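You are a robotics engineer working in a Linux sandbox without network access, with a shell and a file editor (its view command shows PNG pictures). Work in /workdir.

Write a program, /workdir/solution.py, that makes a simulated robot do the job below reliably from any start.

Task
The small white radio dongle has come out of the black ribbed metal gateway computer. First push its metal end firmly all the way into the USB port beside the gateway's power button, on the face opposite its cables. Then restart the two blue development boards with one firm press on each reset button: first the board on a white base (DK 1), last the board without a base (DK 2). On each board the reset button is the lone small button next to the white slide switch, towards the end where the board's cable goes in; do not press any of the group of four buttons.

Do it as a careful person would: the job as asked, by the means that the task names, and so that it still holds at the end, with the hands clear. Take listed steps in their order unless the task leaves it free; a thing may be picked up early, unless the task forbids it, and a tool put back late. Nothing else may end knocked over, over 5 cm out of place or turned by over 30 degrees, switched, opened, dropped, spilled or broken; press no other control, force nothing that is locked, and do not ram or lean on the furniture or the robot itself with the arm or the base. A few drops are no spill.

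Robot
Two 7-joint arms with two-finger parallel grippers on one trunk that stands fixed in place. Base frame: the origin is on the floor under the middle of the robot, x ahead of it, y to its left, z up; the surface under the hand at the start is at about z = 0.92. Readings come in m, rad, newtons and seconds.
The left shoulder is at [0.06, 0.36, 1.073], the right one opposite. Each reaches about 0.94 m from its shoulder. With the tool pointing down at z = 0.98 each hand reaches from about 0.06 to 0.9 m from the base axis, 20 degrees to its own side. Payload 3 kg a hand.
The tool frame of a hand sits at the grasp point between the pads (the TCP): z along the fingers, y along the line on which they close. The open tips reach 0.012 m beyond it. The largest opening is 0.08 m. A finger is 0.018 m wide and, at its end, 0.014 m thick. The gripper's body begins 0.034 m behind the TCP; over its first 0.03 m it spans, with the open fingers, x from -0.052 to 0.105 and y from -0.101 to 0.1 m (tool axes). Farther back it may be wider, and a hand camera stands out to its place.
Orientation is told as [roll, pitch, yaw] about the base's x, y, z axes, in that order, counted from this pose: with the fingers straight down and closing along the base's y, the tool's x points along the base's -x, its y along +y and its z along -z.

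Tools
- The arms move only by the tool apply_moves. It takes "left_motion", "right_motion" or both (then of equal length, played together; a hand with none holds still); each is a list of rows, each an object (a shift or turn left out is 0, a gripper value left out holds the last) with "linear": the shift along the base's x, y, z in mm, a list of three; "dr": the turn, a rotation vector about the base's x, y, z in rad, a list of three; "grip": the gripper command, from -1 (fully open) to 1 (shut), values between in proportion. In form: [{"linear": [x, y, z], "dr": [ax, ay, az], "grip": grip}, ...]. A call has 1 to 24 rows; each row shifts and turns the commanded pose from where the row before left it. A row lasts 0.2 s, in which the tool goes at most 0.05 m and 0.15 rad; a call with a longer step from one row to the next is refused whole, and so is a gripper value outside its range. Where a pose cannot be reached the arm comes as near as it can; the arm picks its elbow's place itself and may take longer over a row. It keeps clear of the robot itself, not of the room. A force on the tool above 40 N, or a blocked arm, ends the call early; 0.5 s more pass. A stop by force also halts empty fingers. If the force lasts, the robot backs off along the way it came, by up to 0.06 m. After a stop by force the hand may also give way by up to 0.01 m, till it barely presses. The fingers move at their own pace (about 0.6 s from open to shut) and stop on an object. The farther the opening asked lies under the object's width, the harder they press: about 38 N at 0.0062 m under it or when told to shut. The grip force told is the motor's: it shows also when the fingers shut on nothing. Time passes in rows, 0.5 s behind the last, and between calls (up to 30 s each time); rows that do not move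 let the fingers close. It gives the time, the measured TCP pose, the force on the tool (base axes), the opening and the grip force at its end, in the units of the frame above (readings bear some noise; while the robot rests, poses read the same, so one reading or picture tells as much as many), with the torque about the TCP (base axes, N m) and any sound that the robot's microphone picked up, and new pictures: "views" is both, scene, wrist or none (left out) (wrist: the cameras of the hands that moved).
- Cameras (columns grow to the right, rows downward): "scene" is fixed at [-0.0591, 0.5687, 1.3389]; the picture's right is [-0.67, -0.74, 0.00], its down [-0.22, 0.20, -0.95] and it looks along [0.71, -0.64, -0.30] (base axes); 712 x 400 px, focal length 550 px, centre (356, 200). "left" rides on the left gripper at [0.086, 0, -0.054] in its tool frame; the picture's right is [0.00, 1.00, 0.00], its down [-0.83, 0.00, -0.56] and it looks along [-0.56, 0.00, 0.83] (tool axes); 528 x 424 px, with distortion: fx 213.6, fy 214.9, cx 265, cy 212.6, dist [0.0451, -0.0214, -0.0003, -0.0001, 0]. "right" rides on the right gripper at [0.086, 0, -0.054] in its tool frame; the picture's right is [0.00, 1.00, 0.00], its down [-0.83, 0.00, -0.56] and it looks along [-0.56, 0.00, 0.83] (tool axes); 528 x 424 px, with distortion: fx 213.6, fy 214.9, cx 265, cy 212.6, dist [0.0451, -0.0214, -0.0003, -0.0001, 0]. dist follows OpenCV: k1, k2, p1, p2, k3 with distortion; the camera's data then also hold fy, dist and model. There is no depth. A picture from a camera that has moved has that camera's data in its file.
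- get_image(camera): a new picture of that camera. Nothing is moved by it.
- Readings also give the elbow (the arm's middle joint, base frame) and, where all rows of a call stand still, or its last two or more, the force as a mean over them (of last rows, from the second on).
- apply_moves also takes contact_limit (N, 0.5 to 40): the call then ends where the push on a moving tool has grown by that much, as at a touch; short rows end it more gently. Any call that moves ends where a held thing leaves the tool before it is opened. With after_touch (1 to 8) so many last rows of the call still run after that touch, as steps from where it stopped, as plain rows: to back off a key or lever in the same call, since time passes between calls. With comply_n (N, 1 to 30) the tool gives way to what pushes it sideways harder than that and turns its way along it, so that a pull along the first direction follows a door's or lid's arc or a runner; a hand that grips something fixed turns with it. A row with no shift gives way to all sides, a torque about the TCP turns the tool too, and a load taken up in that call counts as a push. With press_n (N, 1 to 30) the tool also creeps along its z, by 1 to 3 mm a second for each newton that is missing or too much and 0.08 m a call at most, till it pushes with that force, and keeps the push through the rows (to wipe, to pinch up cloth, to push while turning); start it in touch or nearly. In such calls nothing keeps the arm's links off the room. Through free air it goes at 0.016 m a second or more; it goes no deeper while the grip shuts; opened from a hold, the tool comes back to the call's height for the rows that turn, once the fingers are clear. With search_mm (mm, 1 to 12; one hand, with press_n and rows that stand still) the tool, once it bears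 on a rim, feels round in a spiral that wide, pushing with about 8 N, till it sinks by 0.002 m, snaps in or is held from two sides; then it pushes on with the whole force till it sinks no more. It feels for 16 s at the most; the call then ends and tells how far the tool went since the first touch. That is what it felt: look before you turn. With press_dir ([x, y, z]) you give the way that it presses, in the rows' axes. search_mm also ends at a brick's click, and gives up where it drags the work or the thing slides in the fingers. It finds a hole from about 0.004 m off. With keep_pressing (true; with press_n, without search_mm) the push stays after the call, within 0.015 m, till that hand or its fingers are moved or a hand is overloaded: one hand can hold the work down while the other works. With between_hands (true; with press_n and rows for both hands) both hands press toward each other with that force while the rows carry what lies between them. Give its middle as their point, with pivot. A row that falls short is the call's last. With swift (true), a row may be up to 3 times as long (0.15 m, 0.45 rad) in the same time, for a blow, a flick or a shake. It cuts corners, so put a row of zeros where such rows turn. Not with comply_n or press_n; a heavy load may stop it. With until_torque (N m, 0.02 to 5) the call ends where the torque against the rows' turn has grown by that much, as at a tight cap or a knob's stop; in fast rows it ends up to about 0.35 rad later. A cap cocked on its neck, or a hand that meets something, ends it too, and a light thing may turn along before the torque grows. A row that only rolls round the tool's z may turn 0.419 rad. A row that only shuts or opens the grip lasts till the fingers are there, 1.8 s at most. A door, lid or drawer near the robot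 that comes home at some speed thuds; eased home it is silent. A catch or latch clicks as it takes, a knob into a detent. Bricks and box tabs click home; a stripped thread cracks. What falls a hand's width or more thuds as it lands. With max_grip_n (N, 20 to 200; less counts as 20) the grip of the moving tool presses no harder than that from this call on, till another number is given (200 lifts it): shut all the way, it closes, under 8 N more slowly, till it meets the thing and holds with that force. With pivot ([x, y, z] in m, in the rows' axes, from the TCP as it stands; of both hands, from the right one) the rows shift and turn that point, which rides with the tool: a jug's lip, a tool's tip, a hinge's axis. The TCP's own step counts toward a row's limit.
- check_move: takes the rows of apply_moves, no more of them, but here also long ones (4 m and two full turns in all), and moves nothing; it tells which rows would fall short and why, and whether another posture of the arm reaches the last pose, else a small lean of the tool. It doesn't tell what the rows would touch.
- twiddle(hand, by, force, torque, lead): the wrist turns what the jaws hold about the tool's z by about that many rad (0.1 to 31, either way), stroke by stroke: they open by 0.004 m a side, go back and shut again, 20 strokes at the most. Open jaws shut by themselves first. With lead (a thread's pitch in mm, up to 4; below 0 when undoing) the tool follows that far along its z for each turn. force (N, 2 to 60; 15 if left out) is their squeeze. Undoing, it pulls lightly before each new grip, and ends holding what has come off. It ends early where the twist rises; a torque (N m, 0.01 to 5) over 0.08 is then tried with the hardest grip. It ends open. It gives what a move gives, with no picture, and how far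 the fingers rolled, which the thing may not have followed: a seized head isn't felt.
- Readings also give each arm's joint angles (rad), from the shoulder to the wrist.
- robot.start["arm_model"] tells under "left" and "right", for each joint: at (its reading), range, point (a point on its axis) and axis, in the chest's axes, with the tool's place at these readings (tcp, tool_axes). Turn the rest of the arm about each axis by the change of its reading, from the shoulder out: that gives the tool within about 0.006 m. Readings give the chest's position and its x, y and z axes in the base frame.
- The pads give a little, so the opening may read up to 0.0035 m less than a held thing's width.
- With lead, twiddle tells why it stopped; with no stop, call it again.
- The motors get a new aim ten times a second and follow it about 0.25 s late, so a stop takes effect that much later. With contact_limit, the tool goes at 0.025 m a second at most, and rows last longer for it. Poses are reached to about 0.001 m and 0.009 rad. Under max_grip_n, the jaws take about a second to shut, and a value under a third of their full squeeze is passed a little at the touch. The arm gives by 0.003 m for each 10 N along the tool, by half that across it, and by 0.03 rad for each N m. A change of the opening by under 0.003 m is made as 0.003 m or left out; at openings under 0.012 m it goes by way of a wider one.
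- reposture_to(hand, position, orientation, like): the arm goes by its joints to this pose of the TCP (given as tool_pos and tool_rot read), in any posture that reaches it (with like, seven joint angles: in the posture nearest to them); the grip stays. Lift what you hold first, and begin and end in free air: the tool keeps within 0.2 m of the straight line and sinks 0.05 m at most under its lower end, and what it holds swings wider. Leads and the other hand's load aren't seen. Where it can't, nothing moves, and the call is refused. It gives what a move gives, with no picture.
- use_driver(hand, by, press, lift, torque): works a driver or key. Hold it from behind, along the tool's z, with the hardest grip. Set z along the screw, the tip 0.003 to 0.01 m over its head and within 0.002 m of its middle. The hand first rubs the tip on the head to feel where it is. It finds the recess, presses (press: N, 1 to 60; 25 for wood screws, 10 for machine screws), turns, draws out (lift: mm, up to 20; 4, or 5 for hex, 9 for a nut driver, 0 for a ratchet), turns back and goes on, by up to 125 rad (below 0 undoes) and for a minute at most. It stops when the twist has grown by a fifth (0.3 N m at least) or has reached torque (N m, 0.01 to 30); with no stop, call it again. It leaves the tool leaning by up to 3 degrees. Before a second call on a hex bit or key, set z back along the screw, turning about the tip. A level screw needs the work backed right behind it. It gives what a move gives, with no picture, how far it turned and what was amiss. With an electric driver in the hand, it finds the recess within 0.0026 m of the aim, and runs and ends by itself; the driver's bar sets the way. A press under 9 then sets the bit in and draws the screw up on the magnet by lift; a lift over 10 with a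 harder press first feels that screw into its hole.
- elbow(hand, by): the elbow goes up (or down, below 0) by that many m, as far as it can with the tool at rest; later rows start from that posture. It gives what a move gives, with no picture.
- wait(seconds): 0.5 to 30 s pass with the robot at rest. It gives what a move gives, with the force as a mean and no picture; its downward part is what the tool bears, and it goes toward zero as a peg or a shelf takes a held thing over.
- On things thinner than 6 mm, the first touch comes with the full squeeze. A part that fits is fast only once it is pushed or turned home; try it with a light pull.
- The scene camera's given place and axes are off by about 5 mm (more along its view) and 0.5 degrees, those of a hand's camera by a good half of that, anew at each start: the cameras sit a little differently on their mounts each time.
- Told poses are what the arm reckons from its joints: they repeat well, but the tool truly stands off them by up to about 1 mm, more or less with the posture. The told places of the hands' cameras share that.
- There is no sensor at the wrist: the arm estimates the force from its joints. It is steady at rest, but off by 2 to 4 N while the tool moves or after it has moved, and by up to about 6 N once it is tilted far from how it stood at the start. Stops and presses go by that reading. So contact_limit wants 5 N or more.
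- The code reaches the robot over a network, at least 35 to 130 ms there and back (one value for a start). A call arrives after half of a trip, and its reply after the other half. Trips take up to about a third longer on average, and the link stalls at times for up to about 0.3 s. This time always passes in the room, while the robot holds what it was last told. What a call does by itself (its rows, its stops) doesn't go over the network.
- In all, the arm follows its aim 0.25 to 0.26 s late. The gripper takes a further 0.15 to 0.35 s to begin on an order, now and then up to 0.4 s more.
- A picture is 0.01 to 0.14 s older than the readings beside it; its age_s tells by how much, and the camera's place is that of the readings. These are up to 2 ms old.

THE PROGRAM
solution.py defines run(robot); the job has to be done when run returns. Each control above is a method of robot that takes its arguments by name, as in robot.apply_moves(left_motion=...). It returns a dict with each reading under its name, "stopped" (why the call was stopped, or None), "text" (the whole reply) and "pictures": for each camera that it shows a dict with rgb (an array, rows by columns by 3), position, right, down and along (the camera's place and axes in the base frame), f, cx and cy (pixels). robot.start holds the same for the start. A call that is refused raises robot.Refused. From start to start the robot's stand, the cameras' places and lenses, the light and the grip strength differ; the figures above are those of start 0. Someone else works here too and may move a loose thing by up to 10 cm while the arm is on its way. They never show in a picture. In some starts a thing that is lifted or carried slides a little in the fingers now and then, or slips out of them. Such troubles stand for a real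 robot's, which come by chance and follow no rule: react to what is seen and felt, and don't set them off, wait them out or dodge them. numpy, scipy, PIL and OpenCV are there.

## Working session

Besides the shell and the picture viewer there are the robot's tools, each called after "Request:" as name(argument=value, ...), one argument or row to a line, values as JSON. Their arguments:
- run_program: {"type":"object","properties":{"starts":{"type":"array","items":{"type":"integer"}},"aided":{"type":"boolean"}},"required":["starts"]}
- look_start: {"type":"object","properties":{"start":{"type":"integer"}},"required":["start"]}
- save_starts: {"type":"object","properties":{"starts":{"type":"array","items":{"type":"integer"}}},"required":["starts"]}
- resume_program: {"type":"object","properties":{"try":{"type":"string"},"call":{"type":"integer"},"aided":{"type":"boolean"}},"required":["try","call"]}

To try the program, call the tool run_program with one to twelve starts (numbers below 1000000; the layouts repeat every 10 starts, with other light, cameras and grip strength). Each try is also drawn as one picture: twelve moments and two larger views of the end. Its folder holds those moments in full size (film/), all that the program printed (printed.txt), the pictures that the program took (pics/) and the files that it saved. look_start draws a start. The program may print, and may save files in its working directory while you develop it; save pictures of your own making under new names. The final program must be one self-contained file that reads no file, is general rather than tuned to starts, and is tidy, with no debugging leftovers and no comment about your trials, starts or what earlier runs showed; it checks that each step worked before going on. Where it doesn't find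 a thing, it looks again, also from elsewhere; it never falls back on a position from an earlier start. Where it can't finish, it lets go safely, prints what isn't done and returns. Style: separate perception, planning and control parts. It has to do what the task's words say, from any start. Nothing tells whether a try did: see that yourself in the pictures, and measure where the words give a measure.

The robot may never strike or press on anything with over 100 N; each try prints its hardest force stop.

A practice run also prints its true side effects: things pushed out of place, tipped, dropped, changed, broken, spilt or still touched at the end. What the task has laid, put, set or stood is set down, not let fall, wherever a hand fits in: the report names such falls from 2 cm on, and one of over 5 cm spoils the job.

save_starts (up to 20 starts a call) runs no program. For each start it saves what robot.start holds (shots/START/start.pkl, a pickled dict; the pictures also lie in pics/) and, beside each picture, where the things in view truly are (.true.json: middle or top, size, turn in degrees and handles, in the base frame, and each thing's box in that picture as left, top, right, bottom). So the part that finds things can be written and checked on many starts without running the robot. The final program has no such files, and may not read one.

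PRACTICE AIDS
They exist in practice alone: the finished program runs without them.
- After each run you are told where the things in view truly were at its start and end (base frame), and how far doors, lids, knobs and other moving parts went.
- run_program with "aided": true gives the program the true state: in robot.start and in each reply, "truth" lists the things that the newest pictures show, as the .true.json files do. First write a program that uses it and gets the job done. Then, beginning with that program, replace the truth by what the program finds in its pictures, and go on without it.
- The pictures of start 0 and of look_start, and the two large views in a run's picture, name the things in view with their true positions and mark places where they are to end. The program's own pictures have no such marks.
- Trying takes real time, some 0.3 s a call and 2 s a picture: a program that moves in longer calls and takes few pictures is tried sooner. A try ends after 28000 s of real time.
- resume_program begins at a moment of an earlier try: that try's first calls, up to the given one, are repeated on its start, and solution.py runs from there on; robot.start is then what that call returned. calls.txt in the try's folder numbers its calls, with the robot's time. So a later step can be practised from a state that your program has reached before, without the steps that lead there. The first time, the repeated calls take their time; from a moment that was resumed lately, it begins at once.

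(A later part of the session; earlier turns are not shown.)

Request:
run_program(
  starts=[7100,18211,29322,130433,241544,352655,463766,574877,685988,797099],
)

```text
start 7100: the program ran to its end; ended at 130 s after 95 calls; force stops 0; side effects: none; picture: runs/041_start7100/film.png
truly, at the start (base frame, m): radio dongle middle [0.431, 0.05, 0.924], turned -90.0 degrees; antenna middle [0.592, 0.218, 1.053], turned -90.0 degrees; antenna middle [0.593, 0.27, 1.052], turned -90.0 degrees; antenna middle [0.592, 0.167, 1.052], turned -90.0 degrees; antenna middle [0.643, 0.218, 1.052], turned -90.0 degrees; antenna middle [0.593, 0.321, 1.052], turned -90.0 degrees; antenna middle [0.643, 0.269, 1.052], turned -90.0 degrees; antenna middle [0.642, 0.166, 1.053], turned -90.0 degrees; antenna middle [0.644, 0.321, 1.053], turned -90.0 degrees; antistatic bag middle [0.607, -0.172, 0.929], turned -90.0 degrees; laptop escape key middle [0.635, -0.255, 0.948], slid to -0.0 (shut 0.0, open 0.002); ribbon cable connector middle [0.518, -0.084, 0.923], turned -35.0 degrees; ribbon cable middle [0.566, -0.078, 0.922]; pack 02 battery plug middle [0.572, 0.428, 1.032], turned -179.0 degrees; ribbon cable connector middle [0.614, -0.082, 0.923], turned -65.0 degrees; development board middle [0.568, -0.03, 0.926], turned -92.0 degrees
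truly, at the end (base frame, m): radio dongle middle [0.693, 0.045, 0.944], turned -90.0 degrees; pack 02 battery plug middle [0.572, 0.428, 1.032], turned -179.0 degrees; ribbon cable connector middle [0.518, -0.084, 0.923], turned -35.0 degrees; antenna middle [0.592, 0.167, 1.052], turned -90.0 degrees; development board middle [0.568, -0.029, 0.926], turned -92.0 degrees; ribbon cable middle [0.566, -0.078, 0.922]; battery lead middle [0.564, 0.418, 0.997]; pack 01 battery plug middle [0.554, 0.5, 0.99], turned -174.0 degrees; antenna middle [0.593, 0.321, 1.052], turned -90.0 degrees; development board middle [0.574, 0.057, 0.929], turned -87.0 degrees; antistatic bag middle [0.607, -0.172, 0.929], turned -90.0 degrees; antenna middle [0.642, 0.166, 1.053], turned -90.0 degrees; antenna middle [0.593, 0.27, 1.052], turned -90.0 degrees; antenna middle [0.592, 0.218, 1.053], turned -90.0 degrees; battery lead middle [0.554, 0.472, 0.956]; antenna middle [0.644, 0.321, 1.053], turned -90.0 degrees
truly, parts that move: laptop escape key slides from 0 (shut) to 2 (open) mm: -0 at the start, -0 to -0 on the way, -0 at the end; laptop space key slides from 0 (shut) to 2 (open) mm: -0 at the start, -0 to -0 on the way, -0 at the end; laptop refresh key slides from 0 (shut) to 2 (open) mm: -0 at the start, -0 to -0 on the way, -0 at the end; left board reset button slides from 0 (shut) to 1 (open) mm: -0 at the start, -0 to 0.8 on the way, -0 at the end; right board reset button slides from 0 (shut) to 1 (open) mm: -0 at the start, -0 to 0.8 on the way, -0 at the end; right board switch slides from 0 (shut) to 5 (open) mm: 5 at the start, 5 to 5 on the way, 5 at the end; right board third button slides from 0 (shut) to 1 (open) mm: -0 at the start, -0 to -0 on the way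, -0 at the end; right board fourth button slides from 0 (shut) to 1 (open) mm: -0 at the start, -0 to -0 on the way, -0 at the end
Done: get the hands ready.
Done: plug the dongle into the gateway.
Done: restart DK 1.
Done: restart DK 2.

start 18211: the program ran to its end; ended at 124 s after 87 calls; force stops 0; side effects: none; picture: runs/041_start18211/film.png
truly, at the start (base frame, m): radio dongle middle [0.331, -0.05, 0.924], turned -90.0 degrees; antenna middle [0.492, 0.118, 1.053], turned -90.0 degrees; antenna middle [0.493, 0.17, 1.052], turned -90.0 degrees; antenna middle [0.492, 0.067, 1.052], turned -90.0 degrees; antenna middle [0.543, 0.118, 1.052], turned -90.0 degrees; antenna middle [0.542, 0.066, 1.053], turned -90.0 degrees; antenna middle [0.543, 0.169, 1.052], turned -90.0 degrees; antenna middle [0.493, 0.221, 1.052], turned -90.0 degrees; antenna middle [0.544, 0.221, 1.053], turned -90.0 degrees; pack 02 battery plug middle [0.472, 0.328, 1.032], turned -179.0 degrees; battery lead middle [0.573, 0.113, 0.964]; battery lead middle [0.579, 0.16, 0.958]; pack 08 battery plug middle [0.569, 0.155, 0.954], turned 172.0 degrees; laptop escape key middle [0.536, -0.355, 0.948], slid to -0.0 (shut 0.0, open 0.002); sensor node middle [0.473, 0.118, 0.94], turned -90.0 degrees; battery lead middle [0.464, 0.318, 0.997]
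truly, at the end (base frame, m): radio dongle middle [0.592, -0.056, 0.944], turned -90.0 degrees; antenna middle [0.492, 0.067, 1.052], turned -90.0 degrees; antenna middle [0.542, 0.066, 1.053], turned -90.0 degrees; antenna middle [0.492, 0.118, 1.053], turned -90.0 degrees; antenna middle [0.543, 0.118, 1.052], turned -90.0 degrees; antenna middle [0.493, 0.17, 1.052], turned -90.0 degrees; development board middle [0.474, -0.043, 0.929], turned -88.0 degrees; pack 02 battery plug middle [0.472, 0.328, 1.032], turned -179.0 degrees; antenna middle [0.543, 0.169, 1.052], turned -90.0 degrees; development board middle [0.468, -0.129, 0.926], turned -92.0 degrees; sensor node middle [0.472, 0.067, 0.94], turned -90.0 degrees; pack 01 battery plug middle [0.454, 0.4, 0.99], turned -174.0 degrees; board plug middle [0.556, -0.036, 0.932], turned 92.0 degrees; sensor node middle [0.523, 0.066, 0.94], turned -90.0 degrees; ribbon cable connector middle [0.418, -0.184, 0.923], turned -35.0 degrees; ribbon cable middle [0.466, -0.178, 0.922]
truly, parts that move: laptop escape key slides from 0 (shut) to 2 (open) mm: -0 at the start, -0 to -0 on the way, -0 at the end; laptop lid turns from 0 (shut) to 135 (open) degrees: 113.5 at the start, 113.5 to 113.5 on the way, 113.5 at the end; laptop refresh key slides from 0 (shut) to 2 (open) mm: -0 at the start, -0 to -0 on the way, -0 at the end; left board reset button slides from 0 (shut) to 1 (open) mm: -0 at the start, -0 to 0.8 on the way, -0 at the end; right board reset button slides from 0 (shut) to 1 (open) mm: -0 at the start, -0 to 0.8 on the way, -0 at the end; right board switch slides from 0 (shut) to 5 (open) mm: 5 at the start, 5 to 5 on the way, 5 at the end; right board third button slides from 0 (shut) to 1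 (open) mm: -0 at the start, -0 to -0 on the way, -0 at the end; right board fourth button slides from 0 (shut) to 1 (open) mm: -0 at the start, -0 to -0 on the way, -0 at the end
Done: get the hands ready.
Done: plug the dongle into the gateway.
Done: restart DK 1.
Done: restart DK 2.

start 29322: the program ran to its end; ended at 128 s after 90 calls; force stops 0; side effects: none; picture: runs/041_start29322/film.png
truly, at the start (base frame, m): radio dongle middle [0.381, -0.05, 0.924], turned -90.0 degrees; gateway front port middle [0.662, -0.056, 0.944], turned -90.0 degrees; left board reset button middle [0.515, -0.022, 0.934], slid to -0.0 (shut 0.0, open 0.001); right board reset button middle [0.511, -0.104, 0.927], slid to -0.0 (shut 0.0, open 0.001); antenna middle [0.593, 0.169, 1.052], turned -90.0 degrees; antenna middle [0.593, 0.118, 1.052], turned -90.0 degrees; antenna middle [0.592, 0.066, 1.053], turned -90.0 degrees; antenna middle [0.594, 0.221, 1.053], turned -90.0 degrees; antenna middle [0.542, 0.118, 1.053], turned -90.0 degrees; antenna middle [0.543, 0.17, 1.052], turned -90.0 degrees; antenna middle [0.543, 0.221, 1.052], turned -90.0 degrees; antenna middle [0.542, 0.067, 1.052], turned -90.0 degrees; battery lead middle [0.623, 0.113, 0.964]; battery lead middle [0.629, 0.16, 0.958]; pack 08 battery plug middle [0.619, 0.154, 0.954], turned 172.0 degrees; battery pack middle [0.684, 0.149, 0.949], turned -90.0 degrees
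truly, at the end (base frame, m): radio dongle middle [0.641, -0.057, 0.944], turned -90.0 degrees; gateway front port middle [0.662, -0.056, 0.944], turned -90.0 degrees; left board reset button middle [0.515, -0.019, 0.934], slid to -0.0 (shut 0.0, open 0.001); right board reset button middle [0.511, -0.104, 0.927], slid to -0.0 (shut 0.0, open 0.001); antenna middle [0.542, 0.067, 1.052], turned -90.0 degrees; antenna middle [0.542, 0.118, 1.053], turned -90.0 degrees; antenna middle [0.592, 0.066, 1.053], turned -90.0 degrees; left board fourth button middle [0.483, -0.03, 0.934], slid to -0.0 (shut 0.0, open 0.001); left board third button middle [0.483, -0.02, 0.934], slid to -0.0 (shut 0.0, open 0.001); left board switch middle [0.502, -0.019, 0.936], slid to 0.005 (shut 0.0, open 0.005); antenna middle [0.593, 0.118, 1.052], turned -90.0 degrees; right board third button middle [0.479, -0.103, 0.927], slid to -0.0 (shut 0.0, open 0.001); right board switch middle [0.497, -0.103, 0.929], slid to 0.005 (shut 0.0, open 0.005); antenna middle [0.543, 0.17, 1.052], turned -90.0 degrees; development board middle [0.524, -0.044, 0.929], turned -88.0 degrees; pack 02 battery plug middle [0.522, 0.328, 1.032], turned -179.0 degrees
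truly, parts that move: left board reset button slides from 0 (shut) to 1 (open) mm: -0 at the start, -0 to 0.8 on the way, -0 at the end; right board reset button slides from 0 (shut) to 1 (open) mm: -0 at the start, -0 to 0.8 on the way, -0 at the end; laptop escape key slides from 0 (shut) to 2 (open) mm: -0 at the start, -0 to -0 on the way, -0 at the end; right board switch slides from 0 (shut) to 5 (open) mm: 5 at the start, 5 to 5 on the way, 5 at the end; right board third button slides from 0 (shut) to 1 (open) mm: -0 at the start, -0 to -0 on the way, -0 at the end; left board fourth button slides from 0 (shut) to 1 (open) mm: -0 at the start, -0 to -0 on the way, -0 at the end; left board third button slides from 0 (shut) to 1 (open) mm: -0 at the start, -0 to -0 on the way, -0 at the end; left board switch slides from 0 (shut) to 5 (open) mm: 5 at the start, 5 to 5 on the way, 5 at the end
Done: get the hands ready.
Done: plug the dongle into the gateway.
Done: restart DK 1.
Done: restart DK 2.

start 130433: the program ran to its end; ended at 127 s after 93 calls; force stops 0; side effects: none; picture: runs/041_start130433/film.png
truly, at the start (base frame, m): radio dongle middle [0.381, 0.0, 0.924], turned -90.0 degrees; gateway front port middle [0.662, -0.006, 0.944], turned -90.0 degrees; left board reset button middle [0.515, 0.028, 0.934], slid to -0.0 (shut 0.0, open 0.001); right board reset button middle [0.511, -0.054, 0.927], slid to -0.0 (shut 0.0, open 0.001); antenna middle [0.594, 0.271, 1.053], turned -90.0 degrees; laptop escape key middle [0.585, -0.305, 0.948], slid to -0.0 (shut 0.0, open 0.002); antenna middle [0.543, 0.271, 1.052], turned -90.0 degrees; antenna middle [0.593, 0.219, 1.052], turned -90.0 degrees; laptop network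 plug middle [0.651, -0.316, 0.936], turned 90.0 degrees; antenna middle [0.543, 0.22, 1.052], turned -90.0 degrees; link cable middle [0.696, -0.184, 0.925]; pack 02 battery plug middle [0.522, 0.378, 1.032], turned -179.0 degrees; antistatic bag middle [0.557, -0.222, 0.929], turned -90.0 degrees; antenna middle [0.593, 0.168, 1.052], turned -90.0 degrees; laptop lid middle [0.686, -0.476, 1.07], turned to 113.5 degrees (shut 0.0, open 135.0); antenna middle [0.542, 0.168, 1.053], turned -90.0 degrees
truly, at the end (base frame, m): radio dongle middle [0.642, -0.006, 0.944], turned -90.0 degrees; antenna middle [0.542, 0.117, 1.052], turned -90.0 degrees; pack 02 battery plug middle [0.522, 0.378, 1.032], turned -179.0 degrees; antenna middle [0.592, 0.116, 1.053], turned -90.0 degrees; antenna middle [0.542, 0.168, 1.053], turned -90.0 degrees; ribbon cable connector middle [0.468, -0.134, 0.923], turned -35.0 degrees; development board middle [0.524, 0.006, 0.929], turned -88.0 degrees; development board middle [0.518, -0.08, 0.926], turned -92.0 degrees; pack 01 battery plug middle [0.504, 0.45, 0.99], turned -174.0 degrees; ribbon cable middle [0.516, -0.128, 0.922]; battery lead middle [0.514, 0.368, 0.997]; antenna middle [0.593, 0.168, 1.052], turned -90.0 degrees; ribbon cable connector middle [0.564, -0.132, 0.923], turned -65.0 degrees; antenna middle [0.543, 0.271, 1.052], turned -90.0 degrees; board plug middle [0.599, -0.078, 0.925], turned 88.0 degrees; board plug middle [0.606, 0.014, 0.932], turned 92.0 degrees
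truly, parts that move: left board reset button slides from 0 (shut) to 1 (open) mm: -0 at the start, -0 to 0.8 on the way, -0 at the end; right board reset button slides from 0 (shut) to 1 (open) mm: -0 at the start, -0 to 0.8 on the way, -0 at the end; laptop escape key slides from 0 (shut) to 2 (open) mm: -0 at the start, -0 to -0 on the way, -0 at the end; laptop lid turns from 0 (shut) to 135 (open) degrees: 113.5 at the start, 113.5 to 113.5 on the way, 113.5 at the end; laptop refresh key slides from 0 (shut) to 2 (open) mm: -0 at the start, -0 to -0 on the way, -0 at the end; right board switch slides from 0 (shut) to 5 (open) mm: 5 at the start, 5 to 5 on the way, 5 at the end; left board switch slides from 0 (shut) to 5 (open) mm: 5 at the start, 5 to 5 on the way, 5 at the end; right board third button slides from 0 (shut) to 1 (open) mm: -0 at the start, -0 to -0 on the way, -0 at the end
Done: get the hands ready.
Done: plug the dongle into the gateway.
Done: restart DK 1.
Done: restart DK 2.

start 241544: the program ran to its end; ended at 123 s after 92 calls; force stops 0; side effects: none; picture: runs/041_start241544/film.png
truly, at the start (base frame, m): radio dongle middle [0.431, 0.05, 0.924], turned -90.0 degrees; antenna middle [0.592, 0.218, 1.053], turned -90.0 degrees; antenna middle [0.593, 0.27, 1.052], turned -90.0 degrees; antenna middle [0.592, 0.167, 1.052], turned -90.0 degrees; antenna middle [0.593, 0.321, 1.052], turned -90.0 degrees; antenna middle [0.643, 0.218, 1.052], turned -90.0 degrees; antenna middle [0.643, 0.269, 1.052], turned -90.0 degrees; antenna middle [0.642, 0.166, 1.053], turned -90.0 degrees; antenna middle [0.644, 0.321, 1.053], turned -90.0 degrees; pack 02 battery plug middle [0.572, 0.428, 1.032], turned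 -179.0 degrees; battery lead middle [0.564, 0.418, 0.997]; laptop escape key middle [0.635, -0.255, 0.948], slid to -0.0 (shut 0.0, open 0.002); sensor node middle [0.573, 0.218, 0.94], turned -90.0 degrees; antistatic bag middle [0.607, -0.172, 0.929], turned -90.0 degrees; sensor node middle [0.573, 0.269, 0.94], turned -90.0 degrees; sensor node middle [0.572, 0.166, 0.94], turned -90.0 degrees
truly, at the end (base frame, m): radio dongle middle [0.691, 0.044, 0.944], turned -90.0 degrees; pack 02 battery plug middle [0.572, 0.428, 1.032], turned -179.0 degrees; ribbon cable connector middle [0.518, -0.084, 0.923], turned -35.0 degrees; antenna middle [0.592, 0.167, 1.052], turned -90.0 degrees; development board middle [0.568, -0.029, 0.926], turned -92.0 degrees; ribbon cable middle [0.566, -0.078, 0.922]; battery lead middle [0.564, 0.418, 0.997]; pack 01 battery plug middle [0.554, 0.5, 0.99], turned -174.0 degrees; antenna middle [0.593, 0.321, 1.052], turned -90.0 degrees; development board middle [0.574, 0.056, 0.929], turned -88.0 degrees; ribbon cable connector middle [0.614, -0.082, 0.923], turned -65.0 degrees; antistatic bag middle [0.607, -0.172, 0.929], turned -90.0 degrees; antenna middle [0.642, 0.166, 1.053], turned -90.0 degrees; antenna middle [0.592, 0.218, 1.053], turned -90.0 degrees; antenna middle [0.593, 0.27, 1.052], turned -90.0 degrees; battery lead middle [0.554, 0.472, 0.956]
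truly, parts that move: laptop escape key slides from 0 (shut) to 2 (open) mm: -0 at the start, -0 to -0 on the way, -0 at the end; laptop space key slides from 0 (shut) to 2 (open) mm: -0 at the start, -0 to -0 on the way, -0 at the end; laptop refresh key slides from 0 (shut) to 2 (open) mm: -0 at the start, -0 to -0 on the way, -0 at the end; laptop lid turns from 0 (shut) to 135 (open) degrees: 113.5 at the start, 113.5 to 113.5 on the way, 113.5 at the end; left board reset button slides from 0 (shut) to 1 (open) mm: -0 at the start, -0 to 0.8 on the way, -0 at the end; right board reset button slides from 0 (shut) to 1 (open) mm: -0 at the start, -0 to 0.8 on the way, -0 at the end; right board switch slides from 0 (shut) to 5 (open) mm: 5 at the start, 5 to 5 on the way, 5 at the end; right board third button slides from 0 (shut) to 1 (open) mm: -0 at the start, -0 to -0 on the way, -0 at the end
Done: get the hands ready.
Done: plug the dongle into the gateway.
Done: restart DK 1.
Done: restart DK 2.

start 352655: the program ran to its end; ended at 130 s after 88 calls; force stops 0; side effects: none; picture: runs/041_start352655/film.png
truly, at the start (base frame, m): radio dongle middle [0.331, -0.05, 0.924], turned -90.0 degrees; gateway front port middle [0.612, -0.056, 0.944], turned -90.0 degrees; left board reset button middle [0.465, -0.022, 0.934], slid to -0.0 (shut 0.0, open 0.001); antenna middle [0.543, 0.118, 1.052], turned -90.0 degrees; antenna middle [0.543, 0.169, 1.052], turned -90.0 degrees; antenna middle [0.542, 0.066, 1.053], turned -90.0 degrees; antenna middle [0.492, 0.118, 1.053], turned -90.0 degrees; antenna middle [0.544, 0.221, 1.053], turned -90.0 degrees; antenna middle [0.493, 0.17, 1.052], turned -90.0 degrees; antenna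 middle [0.492, 0.067, 1.052], turned -90.0 degrees; antenna middle [0.493, 0.221, 1.052], turned -90.0 degrees; battery lead middle [0.573, 0.113, 0.964]; battery lead middle [0.579, 0.16, 0.958]; pack 08 battery plug middle [0.569, 0.155, 0.954], turned 172.0 degrees; battery pack middle [0.634, 0.149, 0.949], turned -90.0 degrees; battery pack middle [0.632, 0.085, 0.949], turned -90.0 degrees
truly, at the end (base frame, m): radio dongle middle [0.591, -0.057, 0.944], turned -90.0 degrees; gateway front port middle [0.612, -0.057, 0.944], turned -90.0 degrees; left board reset button middle [0.465, -0.019, 0.934], slid to -0.0 (shut 0.0, open 0.001); antenna middle [0.492, 0.067, 1.052], turned -90.0 degrees; antenna middle [0.542, 0.066, 1.053], turned -90.0 degrees; antenna middle [0.492, 0.118, 1.053], turned -90.0 degrees; antenna middle [0.543, 0.118, 1.052], turned -90.0 degrees; left board switch middle [0.451, -0.019, 0.936], slid to 0.005 (shut 0.0, open 0.005); antenna middle [0.493, 0.17, 1.052], turned -90.0 degrees; development board middle [0.474, -0.044, 0.929], turned -88.0 degrees; right board switch middle [0.447, -0.103, 0.929], slid to 0.005 (shut 0.0, open 0.005); antenna middle [0.543, 0.169, 1.052], turned -90.0 degrees; pack 01 battery plug middle [0.454, 0.4, 0.99], turned -174.0 degrees; development board middle [0.468, -0.129, 0.926], turned -92.0 degrees; sensor node middle [0.472, 0.067, 0.94], turned -90.0 degrees; board plug middle [0.556, -0.037, 0.932], turned 92.0 degrees
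truly, parts that move: left board reset button slides from 0 (shut) to 1 (open) mm: -0 at the start, -0 to 0.8 on the way, -0 at the end; laptop escape key slides from 0 (shut) to 2 (open) mm: -0 at the start, -0 to -0 on the way, -0 at the end; laptop lid turns from 0 (shut) to 135 (open) degrees: 113.5 at the start, 113.5 to 113.5 on the way, 113.5 at the end; laptop refresh key slides from 0 (shut) to 2 (open) mm: -0 at the start, -0 to -0 on the way, -0 at the end; laptop space key slides from 0 (shut) to 2 (open) mm: -0 at the start, -0 to -0 on the way, -0 at the end; left board switch slides from 0 (shut) to 5 (open) mm: 5 at the start, 5 to 5 on the way, 5 at the end; right board switch slides from 0 (shut) to 5 (open) mm: 5 at the start, 5 to 5 on the way, 5 at the end; right board reset button slides from 0 (shut) to 1 (open) mm: -0 at the start, -0 to 0.8 on the way, -0 at the end
Done: get the hands ready.
Done: plug the dongle into the gateway.
Done: restart DK 1.
Done: restart DK 2.

start 463766: the program ran to its end; ended at 130 s after 95 calls; force stops 0; side effects: none; picture: runs/041_start463766/film.png
truly, at the start (base frame, m): radio dongle middle [0.381, -0.05, 0.924], turned -90.0 degrees; gateway front port middle [0.662, -0.056, 0.944], turned -90.0 degrees; antenna middle [0.593, 0.169, 1.052], turned -90.0 degrees; antenna middle [0.594, 0.221, 1.053], turned -90.0 degrees; antenna middle [0.543, 0.17, 1.052], turned -90.0 degrees; antenna middle [0.543, 0.221, 1.052], turned -90.0 degrees; antenna middle [0.593, 0.118, 1.052], turned -90.0 degrees; antenna middle [0.542, 0.118, 1.053], turned -90.0 degrees; antenna middle [0.592, 0.066, 1.053], turned -90.0 degrees; antenna middle [0.542, 0.067, 1.052], turned -90.0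 degrees; pack 02 battery plug middle [0.522, 0.328, 1.032], turned -179.0 degrees; battery lead middle [0.621, 0.241, 0.96]; pack 08 battery plug middle [0.619, 0.154, 0.954], turned 172.0 degrees; battery lead middle [0.623, 0.113, 0.964]; battery lead middle [0.514, 0.318, 0.997]; battery pack middle [0.68, 0.212, 0.949], turned -90.0 degrees
truly, at the end (base frame, m): radio dongle middle [0.645, -0.056, 0.944], turned -91.0 degrees; antenna middle [0.542, 0.067, 1.052], turned -90.0 degrees; antenna middle [0.542, 0.118, 1.053], turned -90.0 degrees; antenna middle [0.592, 0.066, 1.053], turned -90.0 degrees; left board second button middle [0.472, -0.031, 0.934], slid to -0.0 (shut 0.0, open 0.001); left board send button middle [0.471, -0.021, 0.934], slid to -0.0 (shut 0.0, open 0.001); left board fourth button middle [0.484, -0.03, 0.934], slid to -0.0 (shut 0.0, open 0.001); left board third button middle [0.483, -0.02, 0.934], slid to -0.0 (shut 0.0, open 0.001); right board send button middle [0.467, -0.103, 0.927], slid to -0.0 (shut 0.0, open 0.001); antenna middle [0.593, 0.118, 1.052], turned -90.0 degrees; right board third button middle [0.479, -0.103, 0.927], slid to -0.0 (shut 0.0, open 0.001); right board fourth button middle [0.479, -0.113, 0.927], slid to -0.0 (shut 0.0, open 0.001); antenna middle [0.543, 0.17, 1.052], turned -90.0 degrees; development board middle [0.524, -0.043, 0.929], turned -87.0 degrees; pack 02 battery plug middle [0.522, 0.328, 1.032], turned -179.0 degrees; pack 01 battery plug middle [0.504, 0.4, 0.99], turned -174.0 degrees
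truly, parts that move: laptop escape key slides from 0 (shut) to 2 (open) mm: -0 at the start, -0 to -0 on the way, -0 at the end; laptop lid turns from 0 (shut) to 135 (open) degrees: 113.5 at the start, 113.5 to 113.5 on the way, 113.5 at the end; laptop refresh key slides from 0 (shut) to 2 (open) mm: -0 at the start, -0 to -0 on the way, -0 at the end; left board second button slides from 0 (shut) to 1 (open) mm: -0 at the start, -0 to -0 on the way, -0 at the end; left board send button slides from 0 (shut) to 1 (open) mm: -0 at the start, -0 to -0 on the way, -0 at the end; left board fourth button slides from 0 (shut) to 1 (open) mm: -0 at the start, -0 to -0 on the way, -0 at the end; left board third button slides from 0 (shut) to 1 (open) mm: -0 at the start, -0 to -0 on the way, -0 at the end; right board send button slides from 0 (shut) to 1 (open) mm: -0 at the start, -0 to -0 on the way, -0 at the end
Done: get the hands ready.
Done: plug the dongle into the gateway.
Done: restart DK 1.
Done: restart DK 2.

start 574877: the program ran to its end; ended at 157 s after 112 calls; force stops 0; side effects: none; picture: runs/041_start574877/film.png
truly, at the start (base frame, m): radio dongle middle [0.381, 0.0, 0.924], turned -90.0 degrees; antenna middle [0.543, 0.22, 1.052], turned -90.0 degrees; antenna middle [0.542, 0.168, 1.053], turned -90.0 degrees; antenna middle [0.543, 0.271, 1.052], turned -90.0 degrees; antenna middle [0.593, 0.219, 1.052], turned -90.0 degrees; antenna middle [0.593, 0.168, 1.052], turned -90.0 degrees; antenna middle [0.542, 0.117, 1.052], turned -90.0 degrees; antenna middle [0.594, 0.271, 1.053], turned -90.0 degrees; antenna middle [0.592, 0.116, 1.053], turned -90.0 degrees; pack 02 battery plug middle [0.522,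 0.378, 1.032], turned -179.0 degrees; battery lead middle [0.623, 0.163, 0.964]; battery lead middle [0.514, 0.368, 0.997]; laptop lid middle [0.686, -0.476, 1.07], turned to 113.5 degrees (shut 0.0, open 135.0); battery lead middle [0.629, 0.21, 0.958]; pack 08 battery plug middle [0.619, 0.204, 0.954], turned 172.0 degrees; sensor node middle [0.523, 0.219, 0.94], turned -90.0 degrees
truly, at the end (base frame, m): radio dongle middle [0.642, -0.006, 0.944], turned -90.0 degrees; antenna middle [0.542, 0.117, 1.052], turned -90.0 degrees; pack 02 battery plug middle [0.522, 0.378, 1.032], turned -179.0 degrees; antenna middle [0.592, 0.116, 1.053], turned -90.0 degrees; antenna middle [0.542, 0.168, 1.053], turned -90.0 degrees; ribbon cable connector middle [0.468, -0.134, 0.923], turned -35.0 degrees; development board middle [0.525, 0.006, 0.929], turned -88.0 degrees; development board middle [0.518, -0.079, 0.926], turned -92.0 degrees; pack 01 battery plug middle [0.504, 0.45, 0.99], turned -174.0 degrees; ribbon cable middle [0.516, -0.128, 0.922]; battery lead middle [0.514, 0.368, 0.997]; antenna middle [0.593, 0.168, 1.052], turned -90.0 degrees; ribbon cable connector middle [0.564, -0.132, 0.923], turned -65.0 degrees; antenna middle [0.543, 0.271, 1.052], turned -90.0 degrees; board plug middle [0.599, -0.078, 0.925], turned 88.0 degrees; board plug middle [0.607, 0.012, 0.932], turned 92.0 degrees
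truly, parts that move: laptop lid turns from 0 (shut) to 135 (open) degrees: 113.5 at the start, 113.5 to 113.5 on the way, 113.5 at the end; laptop escape key slides from 0 (shut) to 2 (open) mm: -0 at the start, -0 to -0 on the way, -0 at the end; laptop refresh key slides from 0 (shut) to 2 (open) mm: -0 at the start, -0 to -0 on the way, -0 at the end; laptop space key slides from 0 (shut) to 2 (open) mm: -0 at the start, -0 to -0 on the way, -0 at the end; left board reset button slides from 0 (shut) to 1 (open) mm: -0 at the start, -0 to 0.8 on the way, -0 at the end; right board reset button slides from 0 (shut) to 1 (open) mm: -0 at the start, -0 to 0.8 on the way, -0 at the end; right board switch slides from 0 (shut) to 5 (open) mm: 5 at the start, 5 to 5 on the way, 5 at the end; right board third button slides from 0 (shut) to 1 (open) mm: -0 at the start, -0 to -0 on the way, -0 at the end
Done: get the hands ready.
Setback: the right arm was stopped in row 12 (right hand): the held thing left the tool; the commanded pose is now the measured one.
Done: plug the dongle into the gateway.
Done: restart DK 1.
Done: restart DK 2.

start 685988: the program ran to its end; ended at 132 s after 94 calls; force stops 0; side effects: none; picture: runs/041_start685988/film.png
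truly, at the start (base frame, m): radio dongle middle [0.431, 0.05, 0.924], turned -90.0 degrees; antenna middle [0.593, 0.27, 1.052], turned -90.0 degrees; antenna middle [0.593, 0.321, 1.052], turned -90.0 degrees; antenna middle [0.592, 0.218, 1.053], turned -90.0 degrees; antenna middle [0.643, 0.269, 1.052], turned -90.0 degrees; antenna middle [0.644, 0.321, 1.053], turned -90.0 degrees; antenna middle [0.643, 0.218, 1.052], turned -90.0 degrees; antenna middle [0.592, 0.167, 1.052], turned -90.0 degrees; pack 02 battery plug middle [0.572, 0.428, 1.032], turned -179.0 degrees; antenna middle [0.642, 0.166, 1.053], turned -90.0 degrees; battery lead middle [0.564, 0.418, 0.997]; sensor node middle [0.573, 0.269, 0.94], turned -90.0 degrees; sensor node middle [0.574, 0.321, 0.94], turned -90.0 degrees; battery lead middle [0.671, 0.341, 0.96]; battery lead middle [0.679, 0.26, 0.958]; sensor node middle [0.573, 0.218, 0.94], turned -90.0 degrees
truly, at the end (base frame, m): radio dongle middle [0.692, 0.044, 0.944], turned -90.0 degrees; pack 02 battery plug middle [0.572, 0.428, 1.032], turned -179.0 degrees; ribbon cable connector middle [0.518, -0.084, 0.923], turned -35.0 degrees; antenna middle [0.592, 0.167, 1.052], turned -90.0 degrees; development board middle [0.568, -0.029, 0.926], turned -92.0 degrees; ribbon cable middle [0.566, -0.078, 0.922]; battery lead middle [0.564, 0.418, 0.997]; pack 01 battery plug middle [0.554, 0.5, 0.99], turned -174.0 degrees; antenna middle [0.593, 0.321, 1.052], turned -90.0 degrees; development board middle [0.574, 0.057, 0.929], turned -87.0 degrees; ribbon cable connector middle [0.614, -0.082, 0.923], turned -65.0 degrees; antistatic bag middle [0.607, -0.172, 0.929], turned -90.0 degrees; antenna middle [0.642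, 0.166, 1.053], turned -90.0 degrees; antenna middle [0.593, 0.27, 1.052], turned -90.0 degrees; antenna middle [0.592, 0.218, 1.053], turned -90.0 degrees; battery lead middle [0.554, 0.472, 0.956]
truly, parts that move: laptop escape key slides from 0 (shut) to 2 (open) mm: -0 at the start, -0 to -0 on the way, -0 at the end; laptop refresh key slides from 0 (shut) to 2 (open) mm: -0 at the start, -0 to -0 on the way, -0 at the end; laptop space key slides from 0 (shut) to 2 (open) mm: -0 at the start, -0 to -0 on the way, -0 at the end; left board reset button slides from 0 (shut) to 1 (open) mm: -0 at the start, -0 to 0.8 on the way, -0 at the end; right board reset button slides from 0 (shut) to 1 (open) mm: -0 at the start, -0 to 0.8 on the way, -0 at the end; right board switch slides from 0 (shut) to 5 (open) mm: 5 at the start, 5 to 5 on the way, 5 at the end; right board third button slides from 0 (shut) to 1 (open) mm: -0 at the start, -0 to -0 on the way, -0 at the end; right board fourth button slides from 0 (shut) to 1 (open) mm: -0 at the start, -0 to -0 on the way, -0 at the end
Done: get the hands ready.
Done: plug the dongle into the gateway.
Done: restart DK 1.
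Done: restart DK 2.

start 797099: the program ran to its end; ended at 125 s after 88 calls; force stops 0; side effects: none; picture: runs/041_start797099/film.png
truly, at the start (base frame, m): radio dongle middle [0.331, -0.05, 0.924], turned -90.0 degrees; gateway front port middle [0.612, -0.056, 0.944], turned -90.0 degrees; left board reset button middle [0.465, -0.022, 0.934], slid to -0.0 (shut 0.0, open 0.001); antenna middle [0.492, 0.067, 1.052], turned -90.0 degrees; antenna middle [0.492, 0.118, 1.053], turned -90.0 degrees; antenna middle [0.542, 0.066, 1.053], turned -90.0 degrees; antenna middle [0.543, 0.118, 1.052], turned -90.0 degrees; antenna middle [0.493, 0.17, 1.052], turned -90.0 degrees; antenna middle [0.543, 0.169, 1.052], turned -90.0 degrees; antenna middle [0.493, 0.221, 1.052], turned -90.0 degrees; antenna middle [0.544, 0.221, 1.053], turned -90.0 degrees; battery lead middle [0.573, 0.113, 0.964]; sensor node middle [0.472, 0.067, 0.94], turned -90.0 degrees; sensor node middle [0.473, 0.118, 0.94], turned -90.0 degrees; pack 08 battery plug middle [0.569, 0.155, 0.954], turned 172.0 degrees; battery lead middle [0.579, 0.16, 0.958]
truly, at the end (base frame, m): radio dongle middle [0.592, -0.056, 0.944], turned -90.0 degrees; gateway front port middle [0.612, -0.056, 0.944], turned -90.0 degrees; antenna middle [0.492, 0.067, 1.052], turned -90.0 degrees; antenna middle [0.542, 0.066, 1.053], turned -90.0 degrees; antenna middle [0.492, 0.118, 1.053], turned -90.0 degrees; antenna middle [0.543, 0.118, 1.052], turned -90.0 degrees; antenna middle [0.493, 0.17, 1.052], turned -90.0 degrees; development board middle [0.474, -0.043, 0.929], turned -87.0 degrees; pack 02 battery plug middle [0.472, 0.328, 1.032], turned -179.0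 degrees; antenna middle [0.543, 0.169, 1.052], turned -90.0 degrees; development board middle [0.468, -0.129, 0.926], turned -92.0 degrees; sensor node middle [0.472, 0.067, 0.94], turned -90.0 degrees; board plug middle [0.556, -0.034, 0.932], turned 93.0 degrees; sensor node middle [0.523, 0.066, 0.94], turned -90.0 degrees; ribbon cable connector middle [0.418, -0.184, 0.923], turned -35.0 degrees; ribbon cable middle [0.466, -0.178, 0.922]
truly, parts that move: left board reset button slides from 0 (shut) to 1 (open) mm: -0 at the start, -0 to 0.8 on the way, -0 at the end; laptop lid turns from 0 (shut) to 135 (open) degrees: 113.5 at the start, 113.5 to 113.5 on the way, 113.5 at the end; laptop escape key slides from 0 (shut) to 2 (open) mm: -0 at the start, -0 to -0 on the way, -0 at the end; laptop refresh key slides from 0 (shut) to 2 (open) mm: -0 at the start, -0 to -0 on the way, -0 at the end; gateway power button slides from 0 (shut) to 2 (open) mm: -0 at the start, -0 to -0 on the way, -0 at the end; right board reset button slides from 0 (shut) to 1 (open) mm: -0 at the start, -0 to 0.8 on the way, -0 at the end; right board switch slides from 0 (shut) to 5 (open) mm: 5 at the start, 5 to 5 on the way, 5 at the end; right board third button slides from 0 (shut) to 1 (open) mm: -0 at the start, -0 to -0 on the way, -0 at the end
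Done: get the hands ready.
Done: plug the dongle into the gateway.
Done: restart DK 1.
Done: restart DK 2.
```

View /workdir/runs/041_start574877/film.png

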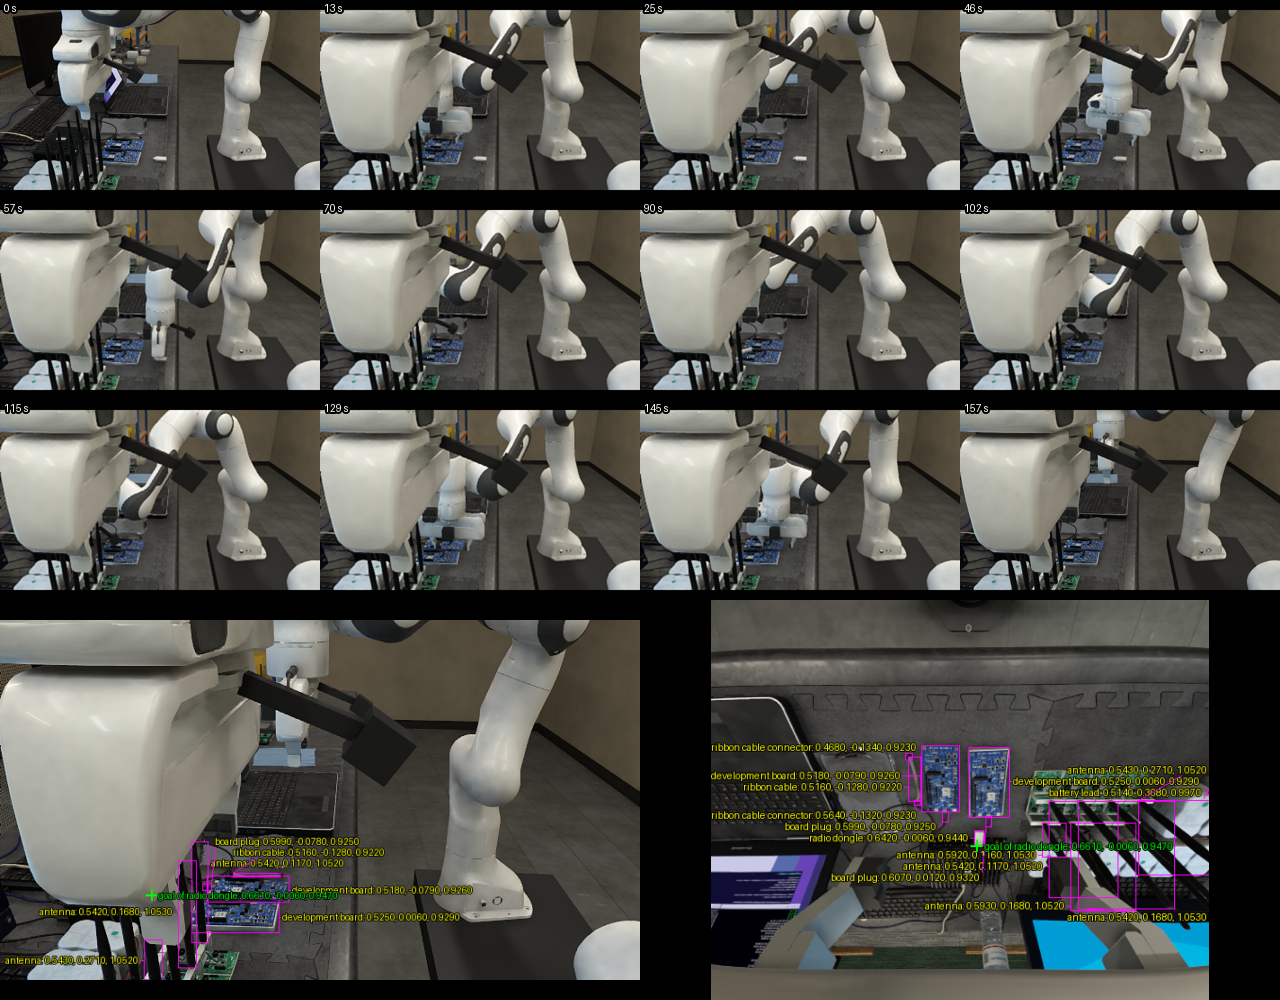

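```bash
cd /workdir; cmp solution.py runs/041_start797099/solution.py && echo "solution.py is the build that was last run"; cp solution.py dev/good_v3.txt
```

```text
solution.py is the build that was last run
```

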